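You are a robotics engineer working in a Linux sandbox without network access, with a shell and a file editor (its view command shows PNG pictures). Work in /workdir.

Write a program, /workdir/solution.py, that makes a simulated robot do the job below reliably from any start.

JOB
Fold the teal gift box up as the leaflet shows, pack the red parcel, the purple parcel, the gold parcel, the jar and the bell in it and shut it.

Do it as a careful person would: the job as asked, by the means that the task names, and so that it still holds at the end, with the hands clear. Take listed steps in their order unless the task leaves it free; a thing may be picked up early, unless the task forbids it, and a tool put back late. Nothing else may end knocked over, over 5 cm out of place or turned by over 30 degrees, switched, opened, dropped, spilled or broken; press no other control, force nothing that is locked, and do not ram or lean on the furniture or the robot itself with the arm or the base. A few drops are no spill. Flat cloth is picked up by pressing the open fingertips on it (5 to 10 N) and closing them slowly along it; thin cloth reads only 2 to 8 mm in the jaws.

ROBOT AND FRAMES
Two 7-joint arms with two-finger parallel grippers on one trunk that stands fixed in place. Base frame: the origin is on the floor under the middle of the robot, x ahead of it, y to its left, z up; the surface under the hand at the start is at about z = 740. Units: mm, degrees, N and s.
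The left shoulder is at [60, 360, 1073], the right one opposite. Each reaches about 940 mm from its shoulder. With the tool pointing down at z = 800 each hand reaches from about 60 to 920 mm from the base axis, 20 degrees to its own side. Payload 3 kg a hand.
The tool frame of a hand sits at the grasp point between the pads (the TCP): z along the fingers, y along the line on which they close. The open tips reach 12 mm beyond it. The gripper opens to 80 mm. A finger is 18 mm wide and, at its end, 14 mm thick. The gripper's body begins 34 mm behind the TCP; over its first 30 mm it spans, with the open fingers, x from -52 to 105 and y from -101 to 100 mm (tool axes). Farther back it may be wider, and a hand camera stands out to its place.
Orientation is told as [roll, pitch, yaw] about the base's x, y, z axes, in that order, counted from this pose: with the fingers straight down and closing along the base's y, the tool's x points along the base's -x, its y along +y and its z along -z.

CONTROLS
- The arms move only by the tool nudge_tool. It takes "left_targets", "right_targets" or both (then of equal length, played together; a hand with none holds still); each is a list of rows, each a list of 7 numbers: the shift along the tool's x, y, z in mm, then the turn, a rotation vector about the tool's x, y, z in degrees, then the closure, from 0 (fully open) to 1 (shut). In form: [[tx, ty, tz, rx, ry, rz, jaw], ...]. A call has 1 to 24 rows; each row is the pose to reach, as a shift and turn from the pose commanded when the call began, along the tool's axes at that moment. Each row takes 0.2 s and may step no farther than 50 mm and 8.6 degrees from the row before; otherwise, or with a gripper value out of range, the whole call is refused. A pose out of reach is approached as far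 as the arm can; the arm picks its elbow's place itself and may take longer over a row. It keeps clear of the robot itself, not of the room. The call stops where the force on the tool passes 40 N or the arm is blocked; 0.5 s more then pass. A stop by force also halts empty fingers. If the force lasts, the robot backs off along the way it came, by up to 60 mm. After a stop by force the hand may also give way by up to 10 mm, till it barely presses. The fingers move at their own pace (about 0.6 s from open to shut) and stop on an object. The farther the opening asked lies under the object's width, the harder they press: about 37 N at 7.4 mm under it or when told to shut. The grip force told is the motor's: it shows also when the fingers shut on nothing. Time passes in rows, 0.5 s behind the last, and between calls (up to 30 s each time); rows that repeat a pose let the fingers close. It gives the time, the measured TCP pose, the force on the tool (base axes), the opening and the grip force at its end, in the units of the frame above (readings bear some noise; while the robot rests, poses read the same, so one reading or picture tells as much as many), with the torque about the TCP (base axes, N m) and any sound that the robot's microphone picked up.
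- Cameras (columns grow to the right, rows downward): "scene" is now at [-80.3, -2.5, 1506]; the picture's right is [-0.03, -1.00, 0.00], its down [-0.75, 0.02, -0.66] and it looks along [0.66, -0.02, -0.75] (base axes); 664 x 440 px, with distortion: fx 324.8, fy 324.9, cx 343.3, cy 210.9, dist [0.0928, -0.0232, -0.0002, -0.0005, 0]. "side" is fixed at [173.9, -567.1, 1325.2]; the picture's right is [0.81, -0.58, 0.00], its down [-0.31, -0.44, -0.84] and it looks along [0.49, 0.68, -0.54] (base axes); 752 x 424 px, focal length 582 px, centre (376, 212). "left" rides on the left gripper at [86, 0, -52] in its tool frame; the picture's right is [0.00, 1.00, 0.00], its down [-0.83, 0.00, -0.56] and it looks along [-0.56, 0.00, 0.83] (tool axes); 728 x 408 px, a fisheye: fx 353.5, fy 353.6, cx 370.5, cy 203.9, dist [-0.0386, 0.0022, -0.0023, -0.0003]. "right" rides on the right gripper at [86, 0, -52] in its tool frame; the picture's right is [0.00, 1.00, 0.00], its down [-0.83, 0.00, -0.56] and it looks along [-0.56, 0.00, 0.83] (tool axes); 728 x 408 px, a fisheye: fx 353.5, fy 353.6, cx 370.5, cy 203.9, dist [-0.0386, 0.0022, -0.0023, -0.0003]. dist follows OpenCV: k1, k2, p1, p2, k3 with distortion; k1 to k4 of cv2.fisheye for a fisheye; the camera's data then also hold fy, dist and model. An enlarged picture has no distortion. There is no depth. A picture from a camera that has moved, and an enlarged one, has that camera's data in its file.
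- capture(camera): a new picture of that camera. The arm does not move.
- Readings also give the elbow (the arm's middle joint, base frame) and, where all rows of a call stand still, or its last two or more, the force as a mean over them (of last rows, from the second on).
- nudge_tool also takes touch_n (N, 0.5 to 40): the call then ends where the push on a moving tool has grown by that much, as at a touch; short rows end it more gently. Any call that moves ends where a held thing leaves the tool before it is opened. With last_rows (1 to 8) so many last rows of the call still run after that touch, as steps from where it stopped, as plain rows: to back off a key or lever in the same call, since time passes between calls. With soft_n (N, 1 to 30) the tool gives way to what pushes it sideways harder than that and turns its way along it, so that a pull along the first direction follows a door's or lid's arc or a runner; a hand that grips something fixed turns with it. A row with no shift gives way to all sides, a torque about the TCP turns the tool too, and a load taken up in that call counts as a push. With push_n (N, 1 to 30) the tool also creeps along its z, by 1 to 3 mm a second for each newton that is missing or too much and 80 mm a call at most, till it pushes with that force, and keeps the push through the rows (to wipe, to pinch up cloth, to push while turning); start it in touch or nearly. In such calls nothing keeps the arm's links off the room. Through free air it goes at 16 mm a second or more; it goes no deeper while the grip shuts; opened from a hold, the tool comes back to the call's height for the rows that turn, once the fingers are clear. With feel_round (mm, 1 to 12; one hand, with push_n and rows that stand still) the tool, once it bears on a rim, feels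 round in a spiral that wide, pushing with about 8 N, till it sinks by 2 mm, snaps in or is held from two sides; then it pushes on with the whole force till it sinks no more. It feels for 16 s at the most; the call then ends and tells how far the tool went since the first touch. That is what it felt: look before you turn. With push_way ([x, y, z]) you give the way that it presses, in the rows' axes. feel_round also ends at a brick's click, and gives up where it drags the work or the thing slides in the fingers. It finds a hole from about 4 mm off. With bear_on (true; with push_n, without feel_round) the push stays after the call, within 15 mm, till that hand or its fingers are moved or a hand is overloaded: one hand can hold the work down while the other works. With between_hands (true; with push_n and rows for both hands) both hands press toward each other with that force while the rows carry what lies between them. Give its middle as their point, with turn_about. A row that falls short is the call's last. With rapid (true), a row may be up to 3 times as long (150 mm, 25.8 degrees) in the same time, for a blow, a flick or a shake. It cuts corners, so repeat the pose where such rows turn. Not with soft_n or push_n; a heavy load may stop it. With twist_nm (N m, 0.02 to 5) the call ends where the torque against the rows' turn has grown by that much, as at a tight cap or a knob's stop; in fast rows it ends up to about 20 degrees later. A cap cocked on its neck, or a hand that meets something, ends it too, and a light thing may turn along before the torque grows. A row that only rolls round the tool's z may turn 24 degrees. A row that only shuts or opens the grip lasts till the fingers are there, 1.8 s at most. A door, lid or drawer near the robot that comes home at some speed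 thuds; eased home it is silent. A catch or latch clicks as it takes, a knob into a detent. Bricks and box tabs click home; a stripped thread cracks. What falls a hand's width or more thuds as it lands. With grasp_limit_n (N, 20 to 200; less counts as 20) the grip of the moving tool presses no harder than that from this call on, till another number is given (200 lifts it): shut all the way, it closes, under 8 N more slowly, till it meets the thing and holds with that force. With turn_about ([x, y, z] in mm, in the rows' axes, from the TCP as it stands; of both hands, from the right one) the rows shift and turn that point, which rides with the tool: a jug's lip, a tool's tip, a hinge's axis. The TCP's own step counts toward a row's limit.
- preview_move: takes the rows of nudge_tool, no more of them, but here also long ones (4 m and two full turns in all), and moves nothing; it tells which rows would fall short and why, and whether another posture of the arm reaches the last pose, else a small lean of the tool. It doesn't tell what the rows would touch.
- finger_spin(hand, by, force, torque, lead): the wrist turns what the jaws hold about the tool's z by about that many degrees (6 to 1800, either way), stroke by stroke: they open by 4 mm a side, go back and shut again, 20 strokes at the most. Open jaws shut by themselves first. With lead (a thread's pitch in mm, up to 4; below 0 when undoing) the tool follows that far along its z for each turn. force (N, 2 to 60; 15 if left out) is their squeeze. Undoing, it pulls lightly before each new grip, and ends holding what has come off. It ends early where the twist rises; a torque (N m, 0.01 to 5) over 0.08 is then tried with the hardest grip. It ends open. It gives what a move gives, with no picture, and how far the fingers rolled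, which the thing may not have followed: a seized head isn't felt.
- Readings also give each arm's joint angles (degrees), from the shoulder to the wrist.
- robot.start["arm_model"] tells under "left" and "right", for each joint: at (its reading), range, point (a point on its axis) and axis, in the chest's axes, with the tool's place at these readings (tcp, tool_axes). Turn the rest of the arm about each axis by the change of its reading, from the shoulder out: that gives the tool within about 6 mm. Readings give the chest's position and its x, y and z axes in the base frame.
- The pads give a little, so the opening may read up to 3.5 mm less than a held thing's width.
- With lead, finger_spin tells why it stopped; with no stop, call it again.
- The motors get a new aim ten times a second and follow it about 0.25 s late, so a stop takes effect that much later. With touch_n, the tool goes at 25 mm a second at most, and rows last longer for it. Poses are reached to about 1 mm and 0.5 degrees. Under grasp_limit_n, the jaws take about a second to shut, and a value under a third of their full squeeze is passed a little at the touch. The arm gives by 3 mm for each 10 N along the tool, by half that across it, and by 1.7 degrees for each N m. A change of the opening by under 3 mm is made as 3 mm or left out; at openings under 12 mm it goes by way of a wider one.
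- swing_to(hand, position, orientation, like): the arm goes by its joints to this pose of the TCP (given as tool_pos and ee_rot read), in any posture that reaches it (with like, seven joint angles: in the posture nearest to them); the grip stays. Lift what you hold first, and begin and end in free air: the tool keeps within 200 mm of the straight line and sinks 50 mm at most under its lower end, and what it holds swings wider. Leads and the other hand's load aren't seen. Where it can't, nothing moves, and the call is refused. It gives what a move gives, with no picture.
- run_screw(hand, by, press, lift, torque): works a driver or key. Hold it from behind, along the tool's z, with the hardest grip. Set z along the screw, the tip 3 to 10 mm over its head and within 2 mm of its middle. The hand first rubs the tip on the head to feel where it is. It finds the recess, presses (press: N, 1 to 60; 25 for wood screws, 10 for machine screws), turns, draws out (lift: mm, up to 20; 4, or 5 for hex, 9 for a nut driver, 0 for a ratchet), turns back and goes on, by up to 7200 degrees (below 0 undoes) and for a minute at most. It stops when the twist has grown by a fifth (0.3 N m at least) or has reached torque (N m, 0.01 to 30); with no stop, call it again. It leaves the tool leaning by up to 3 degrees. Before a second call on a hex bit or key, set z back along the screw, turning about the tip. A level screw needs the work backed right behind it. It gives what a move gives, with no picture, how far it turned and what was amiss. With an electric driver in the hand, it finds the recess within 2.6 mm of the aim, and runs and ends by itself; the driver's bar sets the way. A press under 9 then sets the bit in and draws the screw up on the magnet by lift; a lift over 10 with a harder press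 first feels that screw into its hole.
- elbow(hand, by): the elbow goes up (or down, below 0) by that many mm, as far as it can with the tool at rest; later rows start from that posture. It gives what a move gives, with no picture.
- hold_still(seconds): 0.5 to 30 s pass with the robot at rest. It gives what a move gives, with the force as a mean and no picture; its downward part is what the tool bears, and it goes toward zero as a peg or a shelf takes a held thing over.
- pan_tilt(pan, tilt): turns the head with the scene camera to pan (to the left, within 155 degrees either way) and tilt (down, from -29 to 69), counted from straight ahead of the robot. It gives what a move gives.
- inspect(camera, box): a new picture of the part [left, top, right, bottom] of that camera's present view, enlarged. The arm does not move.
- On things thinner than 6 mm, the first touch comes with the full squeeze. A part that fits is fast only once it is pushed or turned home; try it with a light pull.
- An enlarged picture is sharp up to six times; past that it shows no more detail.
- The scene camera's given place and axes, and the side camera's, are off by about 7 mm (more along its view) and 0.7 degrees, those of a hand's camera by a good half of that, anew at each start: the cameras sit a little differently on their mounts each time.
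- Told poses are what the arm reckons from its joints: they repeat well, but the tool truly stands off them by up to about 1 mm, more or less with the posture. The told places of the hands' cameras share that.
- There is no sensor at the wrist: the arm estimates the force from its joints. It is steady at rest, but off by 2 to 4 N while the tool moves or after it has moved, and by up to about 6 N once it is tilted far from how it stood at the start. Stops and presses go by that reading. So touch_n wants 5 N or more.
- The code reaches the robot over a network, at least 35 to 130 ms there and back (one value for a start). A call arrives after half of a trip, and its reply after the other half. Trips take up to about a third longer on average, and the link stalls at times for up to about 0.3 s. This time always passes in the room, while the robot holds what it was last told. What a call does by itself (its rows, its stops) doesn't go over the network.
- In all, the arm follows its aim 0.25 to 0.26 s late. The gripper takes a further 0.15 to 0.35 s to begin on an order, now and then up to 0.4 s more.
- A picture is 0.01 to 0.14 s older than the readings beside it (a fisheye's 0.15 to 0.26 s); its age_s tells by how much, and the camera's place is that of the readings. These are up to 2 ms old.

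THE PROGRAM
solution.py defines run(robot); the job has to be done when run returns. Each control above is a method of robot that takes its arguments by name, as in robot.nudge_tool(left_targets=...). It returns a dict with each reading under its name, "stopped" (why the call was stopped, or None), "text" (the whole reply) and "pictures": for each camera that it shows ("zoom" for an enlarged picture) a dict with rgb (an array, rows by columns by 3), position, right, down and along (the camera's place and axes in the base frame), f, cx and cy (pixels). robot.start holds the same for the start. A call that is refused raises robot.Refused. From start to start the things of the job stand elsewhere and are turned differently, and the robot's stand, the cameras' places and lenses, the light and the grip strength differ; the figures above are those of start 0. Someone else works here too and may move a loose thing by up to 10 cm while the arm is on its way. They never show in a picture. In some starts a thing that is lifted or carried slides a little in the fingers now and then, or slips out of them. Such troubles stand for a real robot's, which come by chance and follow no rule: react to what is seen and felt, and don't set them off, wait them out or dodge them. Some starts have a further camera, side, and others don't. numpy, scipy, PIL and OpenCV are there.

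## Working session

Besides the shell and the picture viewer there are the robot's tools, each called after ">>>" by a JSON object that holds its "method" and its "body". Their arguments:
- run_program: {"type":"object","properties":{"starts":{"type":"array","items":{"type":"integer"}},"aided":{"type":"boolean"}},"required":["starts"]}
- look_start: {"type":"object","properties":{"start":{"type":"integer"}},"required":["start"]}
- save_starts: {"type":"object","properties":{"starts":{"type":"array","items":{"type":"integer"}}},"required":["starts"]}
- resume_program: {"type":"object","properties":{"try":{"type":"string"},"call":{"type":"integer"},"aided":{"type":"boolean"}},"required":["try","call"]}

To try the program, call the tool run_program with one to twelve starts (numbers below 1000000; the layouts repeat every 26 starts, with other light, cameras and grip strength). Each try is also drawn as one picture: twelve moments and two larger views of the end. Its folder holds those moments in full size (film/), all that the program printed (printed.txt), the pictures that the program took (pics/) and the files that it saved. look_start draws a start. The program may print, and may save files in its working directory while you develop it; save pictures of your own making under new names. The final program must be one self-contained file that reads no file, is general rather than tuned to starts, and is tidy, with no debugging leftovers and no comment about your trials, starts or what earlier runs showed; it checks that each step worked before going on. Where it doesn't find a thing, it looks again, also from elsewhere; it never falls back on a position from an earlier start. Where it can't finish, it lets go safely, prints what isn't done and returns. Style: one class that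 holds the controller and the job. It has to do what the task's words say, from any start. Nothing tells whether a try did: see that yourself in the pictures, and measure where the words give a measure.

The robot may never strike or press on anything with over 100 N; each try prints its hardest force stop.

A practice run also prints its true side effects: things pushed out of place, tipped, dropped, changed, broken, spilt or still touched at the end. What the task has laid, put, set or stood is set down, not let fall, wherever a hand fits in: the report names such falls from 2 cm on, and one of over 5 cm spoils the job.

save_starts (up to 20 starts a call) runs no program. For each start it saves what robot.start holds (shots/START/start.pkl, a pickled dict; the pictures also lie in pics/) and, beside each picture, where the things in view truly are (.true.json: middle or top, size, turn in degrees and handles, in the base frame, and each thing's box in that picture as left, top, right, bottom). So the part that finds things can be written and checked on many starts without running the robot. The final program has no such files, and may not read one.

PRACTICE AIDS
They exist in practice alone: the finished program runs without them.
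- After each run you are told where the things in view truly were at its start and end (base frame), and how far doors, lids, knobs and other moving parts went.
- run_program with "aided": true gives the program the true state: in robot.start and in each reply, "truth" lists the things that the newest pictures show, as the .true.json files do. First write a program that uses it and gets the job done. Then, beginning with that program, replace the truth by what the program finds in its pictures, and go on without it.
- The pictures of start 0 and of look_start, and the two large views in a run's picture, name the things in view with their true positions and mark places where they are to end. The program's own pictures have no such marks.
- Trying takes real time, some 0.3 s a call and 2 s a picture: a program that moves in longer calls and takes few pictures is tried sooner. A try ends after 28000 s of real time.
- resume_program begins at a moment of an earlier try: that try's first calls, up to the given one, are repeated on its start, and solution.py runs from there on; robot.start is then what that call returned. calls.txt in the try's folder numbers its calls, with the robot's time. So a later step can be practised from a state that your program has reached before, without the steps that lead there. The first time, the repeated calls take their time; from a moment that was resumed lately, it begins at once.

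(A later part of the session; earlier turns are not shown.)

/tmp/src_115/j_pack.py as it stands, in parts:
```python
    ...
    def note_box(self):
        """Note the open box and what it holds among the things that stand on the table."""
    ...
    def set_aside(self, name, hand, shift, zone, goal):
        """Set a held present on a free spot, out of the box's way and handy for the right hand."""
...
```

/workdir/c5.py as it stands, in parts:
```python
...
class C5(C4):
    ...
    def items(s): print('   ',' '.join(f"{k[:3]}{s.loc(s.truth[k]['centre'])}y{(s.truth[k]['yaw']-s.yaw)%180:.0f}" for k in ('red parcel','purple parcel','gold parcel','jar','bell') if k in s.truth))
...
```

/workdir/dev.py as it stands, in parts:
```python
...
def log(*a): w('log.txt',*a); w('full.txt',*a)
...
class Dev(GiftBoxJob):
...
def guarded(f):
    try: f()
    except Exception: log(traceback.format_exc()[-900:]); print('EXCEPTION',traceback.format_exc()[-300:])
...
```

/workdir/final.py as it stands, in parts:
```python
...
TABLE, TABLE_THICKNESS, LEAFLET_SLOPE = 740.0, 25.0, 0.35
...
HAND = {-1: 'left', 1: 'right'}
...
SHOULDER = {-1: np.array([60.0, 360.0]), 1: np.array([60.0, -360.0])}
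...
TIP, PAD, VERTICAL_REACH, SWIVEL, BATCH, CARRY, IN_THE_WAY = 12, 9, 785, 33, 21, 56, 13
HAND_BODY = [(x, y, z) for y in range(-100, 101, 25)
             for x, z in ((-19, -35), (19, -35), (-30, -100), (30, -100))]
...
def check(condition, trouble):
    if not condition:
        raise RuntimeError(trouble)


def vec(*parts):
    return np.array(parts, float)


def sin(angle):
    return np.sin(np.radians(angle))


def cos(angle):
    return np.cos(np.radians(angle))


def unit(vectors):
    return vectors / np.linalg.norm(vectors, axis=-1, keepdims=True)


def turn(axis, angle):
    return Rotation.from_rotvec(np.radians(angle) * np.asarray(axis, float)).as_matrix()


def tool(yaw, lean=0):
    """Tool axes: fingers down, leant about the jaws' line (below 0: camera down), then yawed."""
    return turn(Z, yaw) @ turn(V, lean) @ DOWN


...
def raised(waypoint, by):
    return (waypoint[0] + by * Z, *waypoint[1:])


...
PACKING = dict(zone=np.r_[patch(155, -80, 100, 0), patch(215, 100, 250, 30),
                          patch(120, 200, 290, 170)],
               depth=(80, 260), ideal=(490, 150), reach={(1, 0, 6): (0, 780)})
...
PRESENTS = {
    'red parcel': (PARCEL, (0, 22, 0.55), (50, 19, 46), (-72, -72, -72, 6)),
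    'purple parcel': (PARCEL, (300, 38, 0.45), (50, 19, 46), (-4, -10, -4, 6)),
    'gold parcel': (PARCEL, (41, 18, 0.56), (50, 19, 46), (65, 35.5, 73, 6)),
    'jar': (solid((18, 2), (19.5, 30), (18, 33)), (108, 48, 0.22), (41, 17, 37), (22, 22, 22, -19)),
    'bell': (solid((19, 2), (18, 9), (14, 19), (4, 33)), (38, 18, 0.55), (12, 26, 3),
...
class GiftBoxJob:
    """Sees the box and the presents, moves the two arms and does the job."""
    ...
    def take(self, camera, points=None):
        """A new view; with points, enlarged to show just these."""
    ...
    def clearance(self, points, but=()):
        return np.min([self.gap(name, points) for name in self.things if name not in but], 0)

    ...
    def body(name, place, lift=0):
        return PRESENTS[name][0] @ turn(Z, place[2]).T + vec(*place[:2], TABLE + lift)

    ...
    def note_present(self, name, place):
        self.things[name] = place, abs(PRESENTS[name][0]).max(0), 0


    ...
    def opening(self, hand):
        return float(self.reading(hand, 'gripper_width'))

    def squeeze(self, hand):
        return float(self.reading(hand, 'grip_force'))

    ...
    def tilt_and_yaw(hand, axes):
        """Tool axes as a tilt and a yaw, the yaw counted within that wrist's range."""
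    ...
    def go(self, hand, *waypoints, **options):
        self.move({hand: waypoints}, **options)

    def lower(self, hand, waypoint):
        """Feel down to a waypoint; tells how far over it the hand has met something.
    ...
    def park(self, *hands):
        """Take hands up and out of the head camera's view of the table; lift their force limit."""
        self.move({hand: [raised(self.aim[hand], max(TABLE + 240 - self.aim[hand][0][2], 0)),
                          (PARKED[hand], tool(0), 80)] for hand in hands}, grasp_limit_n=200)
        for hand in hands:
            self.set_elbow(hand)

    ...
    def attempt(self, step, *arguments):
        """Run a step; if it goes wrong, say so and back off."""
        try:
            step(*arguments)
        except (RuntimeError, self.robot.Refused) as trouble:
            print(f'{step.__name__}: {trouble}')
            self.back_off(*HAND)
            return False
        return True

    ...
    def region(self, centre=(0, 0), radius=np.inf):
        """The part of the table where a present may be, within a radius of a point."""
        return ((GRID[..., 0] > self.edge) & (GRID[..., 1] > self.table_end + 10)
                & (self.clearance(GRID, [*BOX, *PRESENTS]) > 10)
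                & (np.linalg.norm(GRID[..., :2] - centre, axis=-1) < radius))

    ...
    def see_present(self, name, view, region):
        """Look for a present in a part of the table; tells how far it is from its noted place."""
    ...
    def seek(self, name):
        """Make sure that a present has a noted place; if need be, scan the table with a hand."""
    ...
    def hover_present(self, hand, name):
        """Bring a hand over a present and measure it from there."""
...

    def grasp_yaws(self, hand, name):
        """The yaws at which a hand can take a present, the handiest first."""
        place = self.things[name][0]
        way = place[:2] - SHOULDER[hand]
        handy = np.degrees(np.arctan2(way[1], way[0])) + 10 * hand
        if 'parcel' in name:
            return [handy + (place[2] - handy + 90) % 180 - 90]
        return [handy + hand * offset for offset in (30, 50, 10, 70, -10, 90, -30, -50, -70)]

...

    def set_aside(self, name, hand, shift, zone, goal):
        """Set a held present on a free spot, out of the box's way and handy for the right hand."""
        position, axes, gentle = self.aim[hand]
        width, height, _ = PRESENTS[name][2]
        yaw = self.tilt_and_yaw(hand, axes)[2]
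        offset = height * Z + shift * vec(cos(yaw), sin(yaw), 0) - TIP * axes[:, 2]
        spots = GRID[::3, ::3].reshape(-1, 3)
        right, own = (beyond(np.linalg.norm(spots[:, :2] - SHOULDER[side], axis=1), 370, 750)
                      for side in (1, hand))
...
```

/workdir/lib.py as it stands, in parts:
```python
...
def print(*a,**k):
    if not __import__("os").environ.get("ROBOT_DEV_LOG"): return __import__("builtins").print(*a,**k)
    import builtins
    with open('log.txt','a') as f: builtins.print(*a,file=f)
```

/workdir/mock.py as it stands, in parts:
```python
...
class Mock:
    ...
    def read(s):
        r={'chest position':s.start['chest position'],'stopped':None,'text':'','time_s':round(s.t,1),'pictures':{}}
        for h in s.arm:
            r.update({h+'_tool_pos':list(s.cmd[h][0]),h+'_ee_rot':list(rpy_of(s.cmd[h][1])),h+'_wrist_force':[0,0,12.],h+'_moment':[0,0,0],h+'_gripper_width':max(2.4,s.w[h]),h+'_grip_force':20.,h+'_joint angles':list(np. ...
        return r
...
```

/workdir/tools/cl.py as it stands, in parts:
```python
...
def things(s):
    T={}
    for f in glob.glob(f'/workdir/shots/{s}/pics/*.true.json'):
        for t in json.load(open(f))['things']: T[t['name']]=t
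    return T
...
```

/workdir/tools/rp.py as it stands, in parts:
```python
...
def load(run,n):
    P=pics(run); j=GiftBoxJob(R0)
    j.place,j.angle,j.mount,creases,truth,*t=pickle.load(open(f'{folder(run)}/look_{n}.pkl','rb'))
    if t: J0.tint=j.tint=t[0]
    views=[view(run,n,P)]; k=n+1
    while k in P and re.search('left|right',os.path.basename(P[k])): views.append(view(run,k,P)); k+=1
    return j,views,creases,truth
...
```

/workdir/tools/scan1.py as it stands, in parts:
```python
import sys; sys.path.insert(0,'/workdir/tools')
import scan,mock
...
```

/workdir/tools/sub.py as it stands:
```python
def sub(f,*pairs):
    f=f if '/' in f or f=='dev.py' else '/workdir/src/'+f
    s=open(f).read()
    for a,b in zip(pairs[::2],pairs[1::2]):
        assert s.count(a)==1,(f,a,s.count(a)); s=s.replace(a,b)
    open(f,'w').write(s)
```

```bash
cd /workdir; cat src/c_see.py src/d_table.py
```

```text
    # ------------------------------------------------------------------ cameras

    def camera(self, view):
        """A view's place and axes (as rows), corrected for how the camera sits on its mount."""
        axes = np.array([view['right'], view['down'], view['along']], float)
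        error = self.mount[view['camera']]
        return view['position'] + error[:3] @ axes, turn(error[3:], -1) @ axes

    def project(self, view, points):
        origin, axes = self.camera(view)
        x, y, z = np.moveaxis((points - origin) @ axes.T, -1, 0)
        k = view.get('dist')
        if view.get('model') == 'fisheye':
            radius = np.hypot(x, y) + 1e-9
            off = np.minimum(np.arctan2(radius, z), 1.5)
            gain = off * np.polyval([*k[::-1], 1], off * off) / radius
            x, y = x * gain, y * gain
        else:
            x, y = np.clip(np.array([x, y]) / np.maximum(z, 1), -1.4, 1.4)
            if k is not None:
                r2 = x * x + y * y
                gain = 1 + r2 * (k[0] + r2 * (k[1] + r2 * k[4]))
                x, y = (x * gain + 2 * k[2] * x * y + k[3] * (r2 + 2 * x * x),
                        y * gain + 2 * k[3] * x * y + k[2] * (r2 + 2 * y * y))
        return np.stack([view['f'] * x + view['cx'],
                         view.get('fy', view['f']) * y + view['cy']], -1)

    def sample(self, view, image, points):
        """The image's values at a two-dimensional array of points in the room."""
        pixels = self.project(view, points).astype(np.float32)
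        return cv2.remap(image, pixels, None, cv2.INTER_LINEAR)

    def as_view(self, camera, picture):
        """A picture with its true colours and two measures of teal: a contrast and a share."""
        colour = np.float32(picture['rgb'] * self.tint[camera])
        red, green, blue = np.moveaxis(cv2.GaussianBlur(colour, (0, 0), 0.6), -1, 0)
        contrast = np.minimum(green, blue) - red
        return dict(picture, camera=camera, colour=colour,
                    teal=np.dstack([contrast, contrast / (green + 25)]))

    def balance(self, camera):
        """A new view, from whose most teal part, the blank, the camera's colour cast is learnt."""
        view = self.take(camera)
        share = cv2.blur(view['teal'][..., 1], (9, 9))
        tint = TEAL / np.median(view['rgb'][share > np.percentile(share, 99.3) - 0.07], 0)
        self.tint[camera] = np.clip(tint / tint[1], 0.7, 1.4)
        return self.as_view(camera, view)

    def take(self, camera, points=None):
        """A new view; with points, enlarged to show just these."""
        if points is None:
            return self.as_view(camera, self.robot.capture(camera=camera)['pictures'][camera])
        pixels = self.project(self.overview, points)
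        size = vec(*self.overview['rgb'].shape[1::-1])
        low, high = np.maximum(pixels.min(0) - 12, 0), np.minimum(pixels.max(0) + 12, size)
        reply = self.robot.inspect(camera=camera, box=[int(c) for c in (*low, *high)])
        return self.as_view(camera, reply['pictures']['zoom'])

    def cover(self, view, gain, bodies):
        """The sum of a gain image over the picture of some convex bodies."""
        hulls = [cv2.convexHull(np.int32(self.project(view, body) * 16)) for body in bodies]
        corners = np.vstack(hulls)[:, 0] // 16
        low = np.maximum(corners.min(0) - 2, 0)
        part = gain[low[1]:max(corners[:, 1].max() + 3, 0), low[0]:max(corners[:, 0].max() + 3, 0)]
        if not part.size:
            return 0.0
        mask = np.zeros(part.shape, np.uint8)
        for hull in hulls:
            cv2.fillConvexPoly(mask, np.int32(hull - 16 * low), 1, shift=4)
        return float((part * mask).sum())

    @staticmethod
    def climb(score, guess, steps):
        """The (x, y, yaw) near a guess that scores best."""
        simplex = guess + np.vstack([np.zeros(3), np.diag(steps)])
        best = minimize(lambda place: -score(place), guess, method='Nelder-Mead', options=dict(
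            initial_simplex=simplex, xatol=0.2, fatol=np.inf, maxfev=150))
        return best.x

    # ------------------------------------------------------------------ seeing the box

    def frames(self, place, angle):
        """For each panel, the turn and shift that take it from the flat blank into the room."""
        frames = {None: (turn(Z, place[2]), vec(place[0], place[1], TABLE + 1.5))}
        for name, (parent, _) in PANELS.items():
            axes, shift = frames[parent]
            start, end = self.outline[name][:2]
            fold = turn(unit(end - start), angle[name])
            frames[name] = axes @ fold, shift + axes @ (start - fold @ start)
        return frames

    def panels(self, place):
        frames = self.frames(place, self.angle)
        return [ring @ frames[name][0].T + frames[name][1] for name, ring in self.outline.items()]

    def within(self, name, points):
        ring = self.outline[name]
        inward = np.cross(Z, np.roll(ring, -1, 0) - ring)
        return (points @ inward.T >= (ring * inward).sum(1)).all(-1)

    def sample_rim(self):
        """Points along the panels' edges: panel, place, outward way, and whether it is a cut."""
        rim = []
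        for index, (name, ring) in enumerate(self.outline.items()):
            for start, end in zip(ring, np.roll(ring, -1, 0)):
                count = int(np.linalg.norm(end - start) / 6)
                outward = unit(np.cross(end - start, Z))
                for point in np.linspace(start, end, count + 1, endpoint=False)[1:]:
                    cut = not any(self.within(other, point + outward) for other in PANELS)
                    rim.append((index, point, outward, cut))
        return [np.array(column) for column in zip(*rim)]

    def edges(self, view, frames):
        """Where a view should show teal ending: panel, point and the way out of the teal."""
        index, flat, outward, cut = self.rim
        origin = self.camera(view)[0]
        axes, shifts = (np.array([frames[name][i] for name in PANELS])[index] for i in (0, 1))
        points = np.einsum('nij,nj->ni', axes, flat) + shifts
        outward = np.einsum('nij,nj->ni', axes, outward)
        facing = (unit(origin - points) * axes[..., 2]).sum(1)
        points += 1.5 * np.sign(facing)[:, None] * axes[..., 2]
        back = unit(origin - points)
        across = unit(np.cross(np.cross(axes[..., 2], outward), back))
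        across *= np.sign((across * outward).sum(1))[:, None]
        hidden, backed = np.zeros((2, len(points)), bool)
        for number, name in enumerate(PANELS):
            panel_axes, shift = frames[name]
            eye = (origin - shift) @ panel_axes
            for offset, flags in ((-2.0, hidden), (3.0, backed)):
                ray = (points + offset * across - origin) @ panel_axes
                reach = -eye[2] / np.where(ray[:, 2], ray[:, 2], 1e-9)
                hit = self.within(name, eye + reach[:, None] * ray) & (index != number)
                flags |= hit & (reach > 0) & ((reach < 1) | (flags is backed))
        lined = cut & ((outward * back).sum(1) > 0.4)
        pixels = self.project(view, points)
        shown = ((pixels > 0) & (pixels < view['rgb'].shape[1::-1])).all(1)
        seen = shown & ~hidden & (lined | ~backed) & (abs(facing) > 0.2)
        return index[seen], points[seen], across[seen]

    def offsets(self, view, points, across, radius):
        """How far out from each point the teal truly ends; nan where it doesn't nearby."""
        steps = np.arange(-radius - 2, radius + 2.1, 0.5)
        profile = self.sample(view, view['teal'],
                              points[:, None] + steps[:, None] * across[:, None])
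        contrast, share = np.moveaxis(profile, -1, 0)
        drop = contrast[:, 2:-6] + contrast[:, 3:-5] - contrast[:, 5:-3] - contrast[:, 6:-2]
        inner, outer = share[:, :-8], np.minimum(share[:, 7:-1], share[:, 8:])
        ends = (inner > 0.25) & (outer < np.minimum(inner - 0.2, 0.3)) & (outer != 0)
        ends[:, 1:-1] &= (drop[:, 1:-1] >= drop[:, :-2]) & (drop[:, 1:-1] > drop[:, 2:])
        ends[:, [0, -1]] = False
        best = np.where(ends, abs(steps[4:-4]), np.inf).argmin(1).clip(1, drop.shape[1] - 2)
        rows = np.arange(len(points))
        before, peak, after = (drop[rows, best + i] for i in (-1, 0, 1))
        fine = 0.25 * (after - before) / np.maximum(2 * peak - before - after, 1e-3)
        return np.where(ends[rows, best], steps[4:-4][best] + fine, np.nan)

    def moves_with(self, name):
        """For each panel, whether it turns with this panel's crease."""
        moving = {None: False}
        for other, (parent, _) in PANELS.items():
            moving[other] = other == name or moving[parent]
        return np.array([moving[other] for other in PANELS])

    def fit(self, views, free, radii, mounts=False, ignored=()):
        """Fit the box's place, the free creases and, if asked, the cameras' mounts to the edges."""
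        cameras = list(self.mount) if mounts else []
        spread = vec(50, 50, 20, *[12] * len(free), *[5, 5, 5, 0.5, 0.5, 0.5] * len(cameras))
        moved = np.r_[np.zeros(3 + len(free)), *(self.mount[camera] for camera in cameras)]
        trusted = sum(map(self.moves_with, ignored), np.zeros(len(PANELS))) == 0
        for radius in radii:
            frames = self.frames(self.place, self.angle)
            normal, pull = np.diag(spread ** -2), -moved * spread ** -2
            found, expected = np.zeros((2, len(PANELS)))
            for view in views:
                index, points, across = self.edges(view, frames)
                gap = self.offsets(view, points, across, radius)
                np.add.at(found, index, abs(gap) < 1.5)
                np.add.at(expected, index, 1)

                def swing(pivot):
                    return np.radians(np.cross(points - pivot, across))

                slopes = [across[:, :2], swing(frames[None][1])[:, 2]]
                for name in free:
                    axes, shift = frames[name]
                    start, end = self.outline[name][:2] @ axes.T + shift
                    slopes.append(swing(start) @ unit(end - start) * self.moves_with(name)[index])
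                origin, axes = self.camera(view)
                slopes += [-np.c_[across @ axes.T, swing(origin) @ axes.T] * (view['camera'] == c)
                           for c in cameras]
                slopes = np.column_stack(slopes)
                weight = np.nan_to_num(0.3 / (1 + (3 * gap / radius) ** 2) ** 2) * trusted[index]
                normal += slopes.T * weight @ slopes
                pull += slopes.T * weight @ np.nan_to_num(gap)
            step = np.linalg.solve(normal, pull)
            moved += step
            self.place = self.place + step[:3]
            for name, change in zip(free, step[3:]):
                self.angle[name] += change
            for camera, change in zip(cameras, step[3 + len(free):].reshape(-1, 6)):
                self.mount[camera] += change
        self.support = dict(zip(PANELS, found))
        return found.sum(), expected.sum()

    def search_box(self, view, *guesses):
        """From some lists of guesses, the place where the box covers most teal and least wood."""
        gain = np.interp(view['teal'][..., 1], (-0.25, -0.1, 0.2, 0.35), (-1, -0.2, -0.2, 1))

        def score(place):
            return self.cover(view, gain, self.panels(place))

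        return max((self.climb(score, max(places, key=score), (15, 15, 5)) for places in guesses),
                   key=score)

    # ------------------------------------------------------------------ seeing the table

    def survey(self):
        """From the overview: the table's front edge, its right end and what stands in the way."""
        xs, ys = GRID[:, 0, 0], GRID[0, :, 1]
        colour = self.sample(self.overview, self.overview['colour'], GRID)
        warmth = np.log((colour[..., 0] + 8) / (colour[..., 2] + 8))
        light = colour.mean(-1)
        near = abs(ys - self.place[1]) < 330
        beside = (abs(xs - self.place[0]) < 150)[:, None] & near & (warmth > 0.1)
        warmth -= np.median(warmth[beside])
        light /= np.median(light[beside])
        wood = (warmth > -0.18) & (light > 0.8)
        lower_rim = xs[(wood[:, near].mean(1) > 0.3).argmax()] - CELL / 2
        eye = self.camera(self.overview)[0]
        self.edge = lower_rim + (lower_rim - eye[0]) * TABLE_THICKNESS / (eye[2] - TABLE)
        top = abs(xs - self.edge - 250) < 240
        grey = (np.median(warmth[top], 0) < -0.18) | (np.median(light[top], 0) < 0.4)
        self.table_end = ys[grey & (ys < self.place[1] - 300)].max(initial=ys[0])
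        leftmost = max(panel[:, 1].max() for panel in self.panels(self.place))
        other = (warmth < -0.15) | (light < 0.5)
        taken = other[abs(xs - self.edge - 170) < 150].sum(0) * CELL > 16
        free = ys[taken & (ys > leftmost + 25)].min(initial=leftmost + 165) - 15
        self.things['left side'] = vec(self.edge, free + 500, 0), vec(900, 500, 60), 0
        paper = (warmth < -0.2) & (light > 0.8) & (self.sample(
            self.overview, self.overview['teal'], GRID)[..., 1] < 0.2)
        paper &= (abs(xs - self.edge - 450) < 150)[:, None] & (ys > self.table_end + 30)
        paper = cv2.morphologyEx(np.uint8(paper), cv2.MORPH_OPEN, np.ones((3, 3), np.uint8))
        labels = cv2.connectedComponents(paper)[1]
        ahead = labels[:, near][paper[:, near] > 0]
        if ahead.size:
            sheet = np.float32(GRID[labels == np.bincount(ahead).argmax(), :2])
            hull = cv2.approxPolyDP(cv2.convexHull(sheet), 6, True)[:, 0]
            start, end = min(zip(hull, np.roll(hull, -1, 0)), key=lambda e: e[1][1] - e[0][1])
            yaw = np.degrees(np.arctan2(end[0] - start[0], start[1] - end[1]))
            middle = (start + end) / 2 + 200 * vec(cos(yaw), sin(yaw))
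            half = vec(203, np.linalg.norm(end - start) / 2 + 5, 270)
            self.things['leaflet'] = vec(*middle, yaw), half, LEAFLET_SLOPE

    def gap(self, name, points):
        """How far each point keeps from a thing that stands on the table."""
        place, half, slope = self.things[name]
        local = (points - vec(*place[:2], TABLE)) @ turn(Z, place[2])
        local[..., 0] -= slope * local[..., 2]
        return (abs(local) - half).max(-1)

    def clearance(self, points, but=()):
        return np.min([self.gap(name, points) for name in self.things if name not in but], 0)

    @staticmethod
    def likeness(view, name):
        """For each pixel, 1 where it has a present's colour, 0 on a glint and -1 elsewhere."""
        hue, hue_range, least = PRESENTS[name][1]
        image = cv2.GaussianBlur(view['colour'], (0, 0), 0.7)
        tone, saturation, _ = np.moveaxis(cv2.cvtColor(image + 3, cv2.COLOR_RGB2HSV), -1, 0)
        off = abs((tone - hue + 180) % 360 - 180)
        match = np.minimum((saturation - least) * 12, (hue_range - off) / 4)
        return np.where((image.max(-1) > 240) & (match < 0), 0, np.clip(match, -1, 1))

    @staticmethod
    def body(name, place, lift=0):
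        return PRESENTS[name][0] @ turn(Z, place[2]).T + vec(*place[:2], TABLE + lift)

    def match_present(self, name, view, gain, guesses, lift=0):
        """Where a present covers the most of its colour, and the share of it that is seen."""
        distance = np.linalg.norm(vec(*guesses[0][:2], TABLE) - view['position'])
        soft = cv2.GaussianBlur(gain, (0, 0), 2 * view['f'] / distance)

        def score(place):
            return self.cover(view, soft, [self.body(name, place, lift)])

        place = self.climb(score, self.climb(score, max(guesses, key=score), (8, 8, 12)), (2, 2, 3))
        seen, full = (self.cover(view, image, [self.body(name, place, lift)])
                      for image in (gain > 0, np.ones_like(gain)))
        return place, seen / max(full, 1)

    def search_present(self, name, view, region):
        """The likeliest place of a present in a region of the table, or None."""
        gain = self.likeness(view, name)
        if name == 'bell' and 'gold parcel' in self.things:
            hull = self.project(view, self.body('gold parcel', self.things['gold parcel'][0], 2))
            cv2.fillConvexPoly(gain, cv2.convexHull(np.int32(hull)), -1)
        size = int(PRESENTS[name][0][:, 0].max() * 1.6 / CELL) | 1
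        plan = cv2.blur(np.maximum(self.sample(view, gain, GRID + 20 * Z), 0), (size, size))
        x, y, _ = GRID[np.unravel_index((plan * region).argmax(), plan.shape)]
        place, share = self.match_present(name, view, gain,
                                          [vec(x, y, yaw) for yaw in range(0, 180, 15)])
        return place if share > 0.4 else None

    def note_present(self, name, place):
        self.things[name] = place, abs(PRESENTS[name][0]).max(0), 0
```

```bash
cd /workdir; python - <<'E'
import glob,json,numpy as np
for k in range(26):
    T={}
    for f in glob.glob(f'shots/{k}/**/*.true.json',recursive=True):
        d=json.load(open(f)); d=d if isinstance(d,list) else d.get('things',d)
        for t in d: T[t['name']]=t
    for n,t in T.items():
        if n in('red parcel','purple parcel','gold parcel','jar','bell'):
            c=np.array(t.get('centre') or t.get('middle'))[:2]; w=c-(60,-360); r=np.hypot(*w)
            if r>770: print(k,n,c,round(r),round((t.get('yaw',0)-np.degrees(np.arctan2(w[1],w[0]))+90)%180-90))
E
```

```text
1 gold parcel [867.  -4.] 882 4
2 purple parcel [ 808. -160.] 774 20
6 gold parcel [847. -56.] 844 37
7 gold parcel [ 894. -152.] 860 63
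8 bell [ 843. -145.] 812 -21
11 gold parcel [ 903. -130.] 874 -37
12 gold parcel [774.  47.] 822 35
12 jar [817. -78.] 808 -58
14 bell [ 820. -150.] 788 78
15 gold parcel [ 812. -119.] 790 36
18 jar [757. -26.] 773 -12
19 jar [781. -78.] 774 25
20 gold parcel [ 885. -185.] 843 -41
21 gold parcel [792. -71.] 787 11
23 jar [ 815. -199.] 772 -31
```

```bash
cd /workdir; python - <<'E'
import sys; sys.path.insert(0,'/workdir/tools')
from sub import sub
sub('c_see.py','''        steps = np.arange(-radius - 2, radius + 2.1, 0.5)
''','''        if not len(points):
            return np.zeros(0)
        steps = np.arange(-radius - 2, radius + 2.1, 0.5)
''')
sub('e_move.py','''        except (RuntimeError, self.robot.Refused) as trouble:''','''        except Exception as trouble:''')
src=open('/workdir/src/j_pack.py').read()
a=src.index('    def grasp_yaws'); b=src.index('    def set_aside')
new='''    def bearing(self, hand, name):
        way = self.things[name][0][:2] - SHOULDER[hand]
        return np.degrees(np.arctan2(way[1], way[0]))

    def grasp_yaws(self, hand, name):
        """The yaws at which a hand can take a present, the handiest first."""
        handy = self.bearing(hand, name) + 10 * hand
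        if 'parcel' in name:
            return [handy + (self.things[name][0][2] - handy + 90) % 180 - 90]
        return [handy + hand * offset for offset in (30, 50, 10, 70, -10, 90, -30, -50, -70)]

    @staticmethod
    def hand_points(position, axes, opening):
        fingers = [(x, side * (opening / 2 + out), z) for x in (-9, 0, 9) for side in (-1, 1)
                   for out, z in ((0, TIP), (7, TIP), (14.5, TIP), (16, -6), (26, -23))]
        return np.r_[fingers, HAND_BODY] @ axes.T + position

    def grasp_at(self, hand, name, yaw, shift, slack):
        """A grasp, shifted from the present's middle, and the lean that its reach calls for."""
        width, height, _ = PRESENTS[name][2]
        point = vec(*self.things[name][0][:2], TABLE + height) + shift * vec(cos(yaw), sin(yaw), 0)
        way = np.r_[point[:2] - SHOULDER[hand], 0]
        lean = max(np.linalg.norm(way) - VERTICAL_REACH, 0) / 2.9
        axes = turn(unit(np.cross(way, Z)), min(lean, 26)) @ tool(yaw)
        return (point - TIP * axes[:, 2] + min(lean / 5, 4) * Z, axes, width + slack), lean

    def plan_grasp(self, hand, name):
        """The grasp that keeps best clear of other things, and its shift from the present's middle.

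        At the end of its reach the hand leans outward and takes a parcel by its nearer end.
        A grasp that has been tried in vain gives way to others.
        """
        def rate(yaw, shift, slack):
            waypoint, lean = self.grasp_at(hand, name, yaw, shift, slack)
            room = self.clearance(self.hand_points(*waypoint), [name]).min()
            tries = sum(np.linalg.norm(waypoint[0] - position) + 30 * abs(axes - other).max() < 8
                        for position, other, _ in self.grasps for axes in [waypoint[1]])
            cost = abs(shift) / 6 + lean / 2 + 3 * max(lean - 24, 0) + 4 * tries
            return min(room, 8) + slack / 5 - cost, waypoint, shift

        shifts = (0, -15, 15, -32) if 'parcel' in name else (0,)
        return max((rate(yaw, shift, slack) for yaw in self.grasp_yaws(hand, name)
                    for shift in shifts for slack in (22, 16, 10)), key=lambda plan: plan[0])[1:]

    def check_hold(self, hand, name):
        check(abs(self.opening(hand) - PRESENTS[name][2][0] + 1) < 4 and self.squeeze(hand) > 2.5,
              f'the {name} is not in the grip')
        self.narrowest[name] = min(self.narrowest[name], self.opening(hand))

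    def straddle(self, hand, name):
        """Bring the open jaws down round a present; tells their shift from its middle."""
        self.hover_present(hand, name)
        grasp, shift = self.plan_grasp(hand, name)
        self.grasps.append(grasp)
        noted = self.things[name][0]
        self.go(hand, raised(grasp, 70), *[raised(grasp, 52 - PRESENTS[name][2][1])] * 2)
        check(self.see_present(name, self.take(HAND[hand]), self.region(noted[:2], 60)) < 9,
              f'the {name} has been moved')
        self.note_present(name, noted)
        check(self.lower(hand, grasp) < 6, f'a finger has met something beside the {name}')
        return shift

    def turn_parcel(self, hand, name, shift):
        """With the jaws ajar, turn a parcel till it points along the arm."""
        yaw, goal = self.grasp_yaws(hand, name)[0], self.bearing(hand, name)
        yaws = np.linspace(yaw, goal + 13 * np.sign(goal - yaw), 6)
        self.go(hand, *[self.grasp_at(hand, name, yaw, shift, 6)[0] for yaw in (yaw, yaw, *yaws)],
                swing=4)
        loose = self.grasp_at(hand, name, goal, shift, 16)[0]
        self.go(hand, loose, loose, loose, raised(loose, 50), swing=4)
        self.note_present(name, vec(*self.things[name][0][:2], goal))

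    def pick(self, hand, name):
        """Close gently on a present and lift it over the box's walls; tells the grip's shift.

        The parcels are frail: the pads must meet them flat, and the jaws close under the lowest
        force limit, only as far as suits the gripper's strength.
        """
        width, _, gentle = PRESENTS[name][2]
        for _ in range(3):
            shift = self.straddle(hand, name)
            position, axes, _ = self.grasps[-1]
            if abs(axes[2, 1]) < sin(3.5) or 'parcel' not in name:
                break
            self.turn_parcel(hand, name, shift)
        else:
            check(False, f'the {name} lies askew at the end of the reach')
        gentle = min(gentle + (self.strength - 30) / 20, self.narrowest[name] - 1.8)
        held = position, axes, gentle + 12 * abs(axes[2, 1]) * ('parcel' in name)
        self.go(hand, *[(position, axes, width + 6)] * 2, grasp_limit_n=20)
        self.go(hand, held, held, held)
        self.check_hold(hand, name)
        self.go(hand, raised(held, 6), raised(held, 25), raised(held, CARRY), holding=True)
        self.check_hold(hand, name)
        return shift

    def fetch(self, name):
        """Pick a present up with the hand that reaches it; tells that hand and its grip's shift."""
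        self.seek(name)
        place = self.things[name][0]
        farthest = VERTICAL_REACH if place[1] > self.place[1] else 950
        hand = 1 if 310 < np.linalg.norm(place[:2] - SHOULDER[1]) < farthest else -1
        if hand < 0:
            self.park(1)
        return hand, self.pick(hand, name)

'''
open('/workdir/src/j_pack.py','w').write(src[:a]+new+src[b:])
E
python tools/build.py; cat > /tmp/far.py <<'E'
import glob,json,numpy as np,sys
sys.path.insert(0,'/workdir')
from final import *
for k in (1,6,7,11,12,20):
    T={}
    for f in glob.glob(f'/workdir/shots/{k}/**/*.true.json',recursive=True):
        d=json.load(open(f)); d=d if isinstance(d,list) else d.get('things',d)
        for t in d: T[t['name']]=t
    s=GiftBoxJob.__new__(GiftBoxJob); s.things={}; s.grasps=[]
    for n in('gold parcel','jar','bell'):
        t=T[n]; s.note_present(n,vec(*(t.get('centre') or t.get('middle'))[:2],t.get('yaw',0)))
    n='gold parcel'; g,sh=s.plan_grasp(1,n); yaw,goal=s.grasp_yaws(1,n)[0],s.bearing(1,n)
    o=[]
    for y in np.linspace(yaw,goal+13*np.sign(goal-yaw),7):
        w,l=s.grasp_at(1,n,y,sh,6); P=s.hand_points(*w)
        o.append(f"{l:.0f}/{s.clearance(P,[n]).min():.0f}/{s.clearance(s.body(n,vec(*s.things[n][0][:2],y)),[n]).min():.0f}/z{P[-8:,2].min()-740:.0f}")
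    print(k,sh,'roll',round(np.degrees(np.arcsin(abs(g[1][2,1])))),o, s.things['jar'][0][:2],s.things['bell'][0][:2],T.get('wish box leaflet',{}).get('centre'))
E
python /tmp/far.py
```

```text
1 -32 roll 2 ['22/16/67/z31', '22/23/67/z32', '22/30/67/z32', '22/35/67/z31', '23/42/66/z31', '23/40/65/z31', '23/36/64/z31'] [ 763. -117.] [545. -74.] None
6 0 roll 12 ['20/8/62/z41', '20/5/63/z38', '20/4/64/z37', '20/5/67/z36', '20/4/65/z36', '20/9/63/z36', '20/24/62/z36'] [ 496. -165.] [ 738. -137.] None
7 -15 roll 21 ['23/114/223/z48', '22/111/214/z43', '22/112/207/z39', '21/124/202/z36', '21/116/200/z35', '21/108/200/z36', '21/105/203/z35'] [559. -95.] [ 614. -244.] None
11 -32 roll 13 ['22/5/52/z38', '21/9/55/z37', '20/8/59/z37', '20/20/58/z37', '20/40/57/z37', '20/28/54/z37', '20/20/52/z37'] [765. -83.] [ 681. -208.] None
12 0 roll 7 ['13/20/35/z53', '13/19/37/z52', '13/18/41/z51', '13/17/34/z50', '13/18/31/z50', '13/17/36/z50', '13/25/41/z50'] [817. -78.] [698. -48.] None
20 0 roll 13 ['20/18/39/z42', '20/27/38/z39', '20/15/38/z37', '20/3/39/z36', '20/3/42/z36', '20/3/41/z36', '20/3/38/z36'] [ 613. -191.] [ 778. -214.] None
```

```bash
cd /workdir; python - <<'E'
import sys; sys.path.insert(0,'/workdir/tools')
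from sub import sub
sub('j_pack.py','''        return (point - TIP * axes[:, 2] + min(lean / 5, 4) * Z, axes, width + slack), lean
''','''        if 'parcel' in name:
            point[2] += abs(axes[2, :2]) @ (11, -6)
        return (point - TIP * axes[:, 2], axes, width + slack), lean
''','''            tries = sum(np.linalg.norm(waypoint[0] - position) + 30 * abs(axes - other).max() < 8
                        for position, other, _ in self.grasps for axes in [waypoint[1]])
            cost = abs(shift) / 6 + lean / 2 + 3''','''            tries = sum(np.linalg.norm(waypoint[0] - position) + 30 * abs(waypoint[1] - axes).max()
                        < 8 for position, axes, _ in self.grasps)
            cost = abs(shift) / 6 + 0.6 * lean + 3''','''        width, height, _ = PRESENTS[name][2]
        yaw = self.tilt_and_yaw(hand, axes)[2]
        offset = height * Z + shift * vec(cos(yaw), sin(yaw), 0) - TIP * axes[:, 2]
''','''        width = PRESENTS[name][2][0]
        yaw = self.tilt_and_yaw(hand, axes)[2]
        offset = vec(*shift * vec(cos(yaw), sin(yaw)) - TIP * axes[:2, 2],
                     self.grasps[-1][0][2] - TABLE)
''')
E
python tools/build.py; python /tmp/far.py; cat > solution.py <<'E'
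import sys; sys.path.insert(0,'/workdir')
from dev import *
def see(s,name,view,region):
    t=s.robot.truth[name]; place=vec(*t['centre'][:2],t.get('yaw',0)); noted=s.things.get(name,[place])[0]
    s.note_present(name,place); log('   truth',name,t['centre'],t.get('yaw'),t.get('tilt'))
    return np.linalg.norm(place[:2]-noted[:2])
Dev.see_present=see
def run(robot):
    s=Dev(robot,372); s.strength=36; s.place=vec(548,197,-90); s.edge=480; s.table_end=-290
    s.note_present('gold parcel',vec(903,-130,158)); s.note_present('jar',vec(765,-83,0)); s.note_present('bell',vec(681,-207,0))
    s.note_box()
    def main():
        hand,shift=s.fetch('gold parcel'); s.robot.capture(camera='right')
        s.set_aside('gold parcel',hand,shift,PACKING['zone'],s.place); s.robot.capture(camera='right'); log(s.robot.truth['gold parcel'],s.things['gold parcel'][0])
    guarded(main)
E
```

```text
1 -32 roll 2 ['22/16/67/z31', '22/23/67/z32', '22/30/67/z32', '22/35/67/z31', '23/42/66/z31', '23/40/65/z31', '23/36/64/z30'] [ 763. -117.] [545. -74.] None
6 -15 roll 10 ['16/13/62/z46', '16/12/63/z45', '15/12/64/z45', '15/12/67/z45', '15/13/65/z46', '15/13/63/z46', '15/30/62/z45'] [ 496. -165.] [ 738. -137.] None
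7 -15 roll 21 ['23/114/223/z44', '22/111/214/z39', '22/112/207/z36', '21/124/202/z35', '21/116/200/z35', '21/108/200/z36', '21/105/203/z35'] [559. -95.] [ 614. -244.] None
11 -32 roll 13 ['22/3/52/z36', '21/8/55/z36', '20/6/59/z36', '20/20/58/z36', '20/40/57/z37', '20/28/54/z37', '20/19/52/z36'] [765. -83.] [ 681. -208.] None
12 -32 roll 2 ['4/30/35/z67', '3/34/37/z68', '2/34/41/z69', '2/33/34/z70', '2/33/31/z70', '2/32/36/z70', '2/29/41/z70'] [817. -78.] [698. -48.] None
20 0 roll 13 ['20/18/39/z40', '20/27/38/z38', '20/15/38/z36', '20/3/39/z36', '20/3/42/z36', '20/3/41/z36', '20/3/38/z36'] [ 613. -191.] [ 778. -214.] None
```

>>> {"method": "resume_program", "body": {"try": "115_start3001", "call": 372, "aided": true}}

```text
start 3001: the program ran to its end; ended at 564 s after 3 calls; force stops 0; side effects: none; picture: runs/117_start3001/film.png
truly, at the start (base frame, mm): teal gift box middle [643.0, 152.0, 741.0], turned 8.0 degrees; red parcel middle [519.0, -153.0, 757.0], turned 127.0 degrees; teal gift box inside top [643.0, 153.0, 743.0], turned 8.0 degrees; purple parcel middle [649.0, -58.0, 757.0], turned -178.0 degrees; gold parcel middle [903.0, -130.0, 757.0], turned 158.0 degrees; jar middle [765.0, -83.0, 756.0], turned -78.0 degrees; bell middle [681.0, -207.0, 757.0], turned 112.0 degrees; red saddle middle [648.0, -345.0, 760.0], turned -5.0 degrees; teal gift box back wall middle [630.0, 247.0, 741.0], turned to -0.0 degrees (shut 90.0, open 0.0); yellow seat middle [553.0, -345.0, 751.0], turned 3.0 degrees; teal gift box left back ear middle [487.0, 227.0, 741.0], turned to 0.0 degrees (shut 90.0, open 0.0); teal gift box left side middle [500.0, 131.0, 741.0], turned to 0.0 degrees (shut 90.0, open 0.0); red wheel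 with axle middle [648.0, -470.0, 768.0], turned -69.0 degrees; teal gift box lid middle [617.0, 338.0, 741.0], turned to 0.0 degrees (shut 90.0, open 0.0); red wheel with axle middle [568.0, -470.0, 768.0], turned -69.0 degrees; teal gift box front wall middle [657.0, 56.0, 741.0], turned to -0.0 degrees (shut 90.0, open 0.0)
truly, at the end (base frame, mm): teal gift box middle [548.0, 197.0, 741.0], turned -90.0 degrees; red parcel middle [554.0, 275.0, 760.0], turned 180.0 degrees; teal gift box inside top [550.0, 197.0, 743.0], turned -90.0 degrees; purple parcel middle [549.0, 206.0, 760.0], turned -180.0 degrees; gold parcel middle [903.0, -130.0, 757.0], turned 158.0 degrees; jar middle [765.0, -83.0, 756.0], turned -78.0 degrees; bell middle [681.0, -207.0, 757.0], turned 112.0 degrees; teal gift box right lid wing middle [704.0, 69.0, 826.0], turned to 51.7 degrees (shut 90.0, open 0.0); red saddle middle [648.0, -345.0, 760.0], turned -5.0 degrees; rattle middle [523.0, 665.0, 780.0], turned -90.0 degrees; wooden elephant middle [764.0, -451.0, 791.0], turned -86.0 degrees; yellow seat middle [553.0, -345.0, 751.0], turned 3.0 degrees; red wheel with axle middle [648.0, -470.0, 768.0], turned -69.0 degrees; teal gift box right back ear middle [619.0, 101.0, 763.0], turned to 89.4 degrees (shut 90.0, open 0.0); teal gift box right side middle [548.0, 76.0, 764.0], turned to 91.6 degrees (shut 90.0, open 0.0); teal gift box lid flap middle [761.0, 197.0, 875.0], turned to 59.1 degrees (shut 90.0, open 0.0)
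truly, parts that move: teal gift box back wall turns from 90 (shut) to 0 (open) degrees: -0 at the start, -1.5 to 47.9 on the way, 39 at the end; teal gift box left back ear turns from 90 (shut) to 0 (open) degrees: 0 at the start, -73.7 to 172 on the way, 88.9 at the end; teal gift box left side turns from 90 (shut) to 0 (open) degrees: 0 at the start, 0 to 159.2 on the way, 91.6 at the end; teal gift box lid turns from 90 (shut) to 0 (open) degrees: 0 at the start, -0.1 to 12.4 on the way, 0.1 at the end; teal gift box front wall turns from 90 (shut) to 0 (open) degrees: -0 at the start, -0.2 to 91 on the way, 89.4 at the end; teal gift box lid flap turns from 90 (shut) to 0 (open) degrees: 0 at the start, -2.4 to 105.7 on the way, 59.1 at the end; teal gift box left lid wing turns from 90 (shut) to 0 (open) degrees: 0 at the start, 0 to 93.8 on the way, 52.5 at the end; teal gift box right back ear turns from 90 (shut) to 0 (open) degrees: 0 at the start, -71.8 to 160.3 on the way, 89.4 at the end
    return ufunc.reduce(obj, axis, dtype, out, **passkwargs)
           ~~~~~~~~~~~~^^^^^^^^^^^^^^^^^^^^^^^^^^^^^^^^^^^^^
ValueError: zero-size array to reduction operation minimum which has no identity
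```

```bash
cd /workdir; cut -c1-150 runs/117_start3001/full.txt
```

```text
#373 t563 hover_present:1380 R(357 235 151) F(-1 -1 -1) w79.9 g0 q(-1 51 24 72 -22 62 44) RW52 RB89 RS92 FL59
#374 t564 hover_present:1384 R(360 235 151) F(-1 1 -1) w79.9 g0 q(-1 51 24 72 -21 61 47) RW52 RB89 RS92 FL59
^^^^^^^^^^^^^^^^
  File "/workdir/final.py", line 441, in clearance
    return np.min([self.gap(name, points) for name in self.things if name not in but], 0)
           ~~~~~~^^^^^^^^^^^^^^^^^^^^^^^^^^^^^^^^^^^^^^^^^^^^^^^^^^^^^^^^^^^^^^^^^^^^^^^^
    return _wrapreduction(a, np.minimum, 'min', axis, None, out,
                          keepdims=keepdims, initial=initial, where=where)
    return ufunc.reduce(obj, axis, dtype, out, **passkwargs)
           ~~~~~~~~~~~~^^^^^^^^^^^^^^^^^^^^^^^^^^^^^^^^^^^^^
ValueError: zero-size array to reduction operation minimum which has no identity
```

```bash
cd /workdir; python - <<'E'
import sys; sys.path.insert(0,'/workdir/tools')
from sub import sub
src=open('/workdir/src/j_pack.py').read()
a=src.index('    def turn_parcel'); b=src.index('    def pick(')
open('/workdir/src/j_pack.py','w').write(src[:a]+src[b:])
sub('j_pack.py','''    def plan_grasp(self''','''    def turning(self, hand, name, shift):
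        """If the pads would meet a parcel aslant: a way for them to turn it along the arm first."""
        yaw, goal = self.grasp_yaws(hand, name)[0], self.bearing(hand, name)
        yaws = yaw, yaw, *np.linspace(yaw, goal + 13 * np.sign(goal - yaw), 6)
        way = [self.grasp_at(hand, name, yaw, shift, 6)[0] for yaw in yaws]
        if 'parcel' not in name or abs(way[0][1][2, 1]) < sin(3.5):
            return []
        loose = self.grasp_at(hand, name, goal, shift, 16)[0]
        return [*way, loose, loose, loose, raised(loose, 50)]

    def plan_grasp(self''','''            room = self.clearance(self.hand_points(*waypoint), [name]).min()
''','''            room = min(self.clearance(self.hand_points(*point), [name]).min()
                       for point in (waypoint, *self.turning(hand, name, shift)))
''','''            position, axes, _ = self.grasps[-1]
            if abs(axes[2, 1]) < sin(3.5) or 'parcel' not in name:
                break
            self.turn_parcel(hand, name, shift)
        else:
            check(False, f'the {name} lies askew at the end of the reach')
''','''            way = self.turning(hand, name, shift)
            if not way:
                break
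            self.go(hand, *way, swing=4)
            self.note_present(name, vec(*self.things[name][0][:2], self.bearing(hand, name)))
        check(not way, f'the {name} lies askew at the end of the reach')
        position, axes, _ = self.grasps[-1]
''')
E
python tools/build.py; python /tmp/far.py; sed -i "s/    s.note_box()/    s.note_box(); s.things['left side']=vec(480,1100,0),vec(900,500,60),0/" solution.py
```

```text
1 -32 roll 2 ['22/16/67/z31', '22/23/67/z32', '22/30/67/z32', '22/35/67/z31', '23/42/66/z31', '23/40/65/z31', '23/36/64/z30'] [ 763. -117.] [545. -74.] None
6 -15 roll 10 ['16/13/62/z46', '16/12/63/z45', '15/12/64/z45', '15/12/67/z45', '15/13/65/z46', '15/13/63/z46', '15/30/62/z45'] [ 496. -165.] [ 738. -137.] None
7 -15 roll 21 ['23/114/223/z44', '22/111/214/z39', '22/112/207/z36', '21/124/202/z35', '21/116/200/z35', '21/108/200/z36', '21/105/203/z35'] [559. -95.] [ 614. -244.] None
11 -32 roll 13 ['22/3/52/z36', '21/8/55/z36', '20/6/59/z36', '20/20/58/z36', '20/40/57/z37', '20/28/54/z37', '20/19/52/z36'] [765. -83.] [ 681. -208.] None
12 -32 roll 2 ['4/30/35/z67', '3/34/37/z68', '2/34/41/z69', '2/33/34/z70', '2/33/31/z70', '2/32/36/z70', '2/29/41/z70'] [817. -78.] [698. -48.] None
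20 -15 roll 11 ['16/14/39/z47', '16/19/38/z46', '15/21/38/z45', '15/12/39/z45', '15/13/42/z46', '15/13/41/z46', '15/12/38/z45'] [ 613. -191.] [ 778. -214.] None
```

>>> {"method": "resume_program", "body": {"try": "115_start3001", "call": 372, "aided": true}}

```text
start 3001: the program ran to its end; ended at 597 s after 23 calls; force stops 0; side effects: none; picture: runs/118_start3001/film.png
truly, at the start (base frame, mm): teal gift box middle [643.0, 152.0, 741.0], turned 8.0 degrees; red parcel middle [519.0, -153.0, 757.0], turned 127.0 degrees; teal gift box inside top [643.0, 153.0, 743.0], turned 8.0 degrees; purple parcel middle [649.0, -58.0, 757.0], turned -178.0 degrees; gold parcel middle [903.0, -130.0, 757.0], turned 158.0 degrees; jar middle [765.0, -83.0, 756.0], turned -78.0 degrees; bell middle [681.0, -207.0, 757.0], turned 112.0 degrees; red saddle middle [648.0, -345.0, 760.0], turned -5.0 degrees; teal gift box back wall middle [630.0, 247.0, 741.0], turned to -0.0 degrees (shut 90.0, open 0.0); yellow seat middle [553.0, -345.0, 751.0], turned 3.0 degrees; teal gift box left back ear middle [487.0, 227.0, 741.0], turned to 0.0 degrees (shut 90.0, open 0.0); teal gift box left side middle [500.0, 131.0, 741.0], turned to 0.0 degrees (shut 90.0, open 0.0); red wheel with axle middle [648.0, -470.0, 768.0], turned -69.0 degrees; teal gift box lid middle [617.0, 338.0, 741.0], turned to 0.0 degrees (shut 90.0, open 0.0); red wheel with axle middle [568.0, -470.0, 768.0], turned -69.0 degrees; teal gift box front wall middle [657.0, 56.0, 741.0], turned to -0.0 degrees (shut 90.0, open 0.0)
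truly, at the end (base frame, mm): teal gift box middle [548.0, 197.0, 741.0], turned -90.0 degrees; red parcel middle [554.0, 275.0, 760.0], turned 180.0 degrees; teal gift box inside top [550.0, 197.0, 743.0], turned -90.0 degrees; purple parcel middle [549.0, 206.0, 760.0], turned -180.0 degrees; gold parcel middle [796.0, -228.0, 757.0], turned -165.0 degrees; jar middle [765.0, -83.0, 756.0], turned -78.0 degrees; bell middle [681.0, -207.0, 757.0], turned 112.0 degrees; red saddle middle [648.0, -345.0, 760.0], turned -5.0 degrees; wooden elephant middle [764.0, -451.0, 791.0], turned -86.0 degrees; red wheel with axle middle [648.0, -470.0, 768.0], turned -69.0 degrees; yellow seat middle [553.0, -345.0, 751.0], turned 3.0 degrees; red wheel with axle middle [568.0, -470.0, 768.0], turned -69.0 degrees; rattle middle [523.0, 665.0, 780.0], turned -90.0 degrees; teal gift box right lid wing middle [704.0, 69.0, 826.0], turned to 51.7 degrees (shut 90.0, open 0.0); teal gift box left side middle [548.0, 318.0, 764.0], turned to 91.6 degrees (shut 90.0, open 0.0); silver parcel middle [523.0, 780.0, 757.0], turned -88.0 degrees
truly, parts that move: teal gift box back wall turns from 90 (shut) to 0 (open) degrees: -0 at the start, -0 to -0 on the way, -0 at the end; teal gift box left back ear turns from 90 (shut) to 0 (open) degrees: 0 at the start, 0 to 0 on the way, 0 at the end; teal gift box left side turns from 90 (shut) to 0 (open) degrees: 0 at the start, 0 to 91.6 on the way, 91.6 at the end; teal gift box lid turns from 90 (shut) to 0 (open) degrees: 0 at the start, 0 to 0.1 on the way, 0.1 at the end; teal gift box front wall turns from 90 (shut) to 0 (open) degrees: -0 at the start, -0 to -0 on the way, -0 at the end; teal gift box right lid wing turns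 from 90 (shut) to 0 (open) degrees: 51.7 at the start, 51.7 to 51.7 on the way, 51.7 at the end; teal gift box right back ear turns from 90 (shut) to 0 (open) degrees: 89.4 at the start, 89.4 to 89.4 on the way, 89.4 at the end; teal gift box right side turns from 90 (shut) to 0 (open) degrees: 91.6 at the start, 91.6 to 91.6 on the way, 91.6 at the end
```

```bash
cd /workdir; cut -c1-130 runs/118_start3001/full.txt
```

```text
#373 t563 hover_present:1380 R(357 235 151) F(-1 -1 -1) w79.9 g0 q(-1 51 24 72 -22 62 44) RW52 RB89 RS92 FL59
#374 t564 hover_present:1384 R(360 235 151) F(-1 1 -1) w79.9 g0 q(-1 51 24 72 -21 61 47) RW52 RB89 RS92 FL59
   truth gold parcel [903.0, -130.0, 757.0] 158.0 0
#376 t566 straddle:1459 R(316 321 66) F(0 1 -2) w72.1 g0 q(6 69 19 57 -26 35 50) RW52 RB89 FL59 LID0 LS92
   truth gold parcel [903.0, -130.0, 757.0] 158.0 0
#378 t569 lower:596 R(316 321 32) F(-1 1 -0) w72.1 g0 q(6 74 18 53 -25 34 49) RW52 RB89 FL59 LID0 LS92
#379 t574 pick:1478 R(338 321 35) F(1 1 -1) w66.2 g0 q(2 74 25 53 -34 38 11) RW52 RB89 LS92 FL59
#380 t576 pick:1478 R(337 321 84) F(1 0 -2) w66.2 g0 q(0 68 25 58 -32 40 14) RW52 RB89 FL59 LS92 LID0
#381 t577 hover_present:1380 R(336 320 150) F(-0 1 -3) w66.2 g0 q(-1 61 26 61 -31 44 13) RW52 FL59 LS92 RB89 LID0
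#382 t578 hover_present:1384 R(360 235 151) F(-1 2 -1) w79.9 g0 q(-6 52 31 72 -27 62 13) RW52 RB89 RS92 FL59
   truth gold parcel [903.0, -137.0, 757.0] -165.0 0
#384 t580 straddle:1459 R(343 320 68) F(0 -1 -1) w72.1 g0 q(0 69 25 57 -33 40 14) RW52 RB89 FL59 LS92
   truth gold parcel [903.0, -137.0, 757.0] -165.0 0
#386 t583 lower:596 R(343 320 34) F(-2 -1 -2) w72.1 g0 q(2 74 24 53 -33 38 13) RW52 RB89 LS92 FL59
#387 t585 pick:1484 R(343 321 35) F(-1 -1 -2) w55.6 g0 q(2 74 24 54 -33 38 13) RW52 RB89 LS92 FL59
#388 t587 pick:1485 R(343 320 35) F(-1 -1 -2) w47.8 g12 q(2 74 24 54 -33 38 13) RW52 RB89 LS92 FL59
#389 t588 pick:1487 R(343 320 91) F(-0 -1 -2) w47.8 g12 q(0 67 25 59 -31 41 13) RW52 RB89 FL59 LS92
#391 t589 set_aside:1525 R(343 320 91) F(-0 -0 -3) w47.8 g12 q(0 67 25 59 -32 41 13) RW52 RB89 FL59 LS92
#392 t591 set_aside:1526 R(434 213 75) F(-1 -1 -1) w47.8 g12 q(-14 47 24 100 -38 20 20) RW52 LS92 RB89
#393 t595 lower:596 R(434 213 35) F(-1 -1 0) w47.8 g12 q(-12 51 21 98 -40 18 21) RW52 RB89 LS92
#394 t597 set_aside:1532 R(434 213 124) F(0 -1 -2) w65.6 g0 q(-18 42 28 102 -36 24 18) RW52 LS92
{'name': 'gold parcel', 'centre': [796.0, -228.0, 757.0], 'size': [101.0, 50.0, 34.0], 'yaw': -165.0, 'tilt': 0, 'foot_top_z': [74
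```

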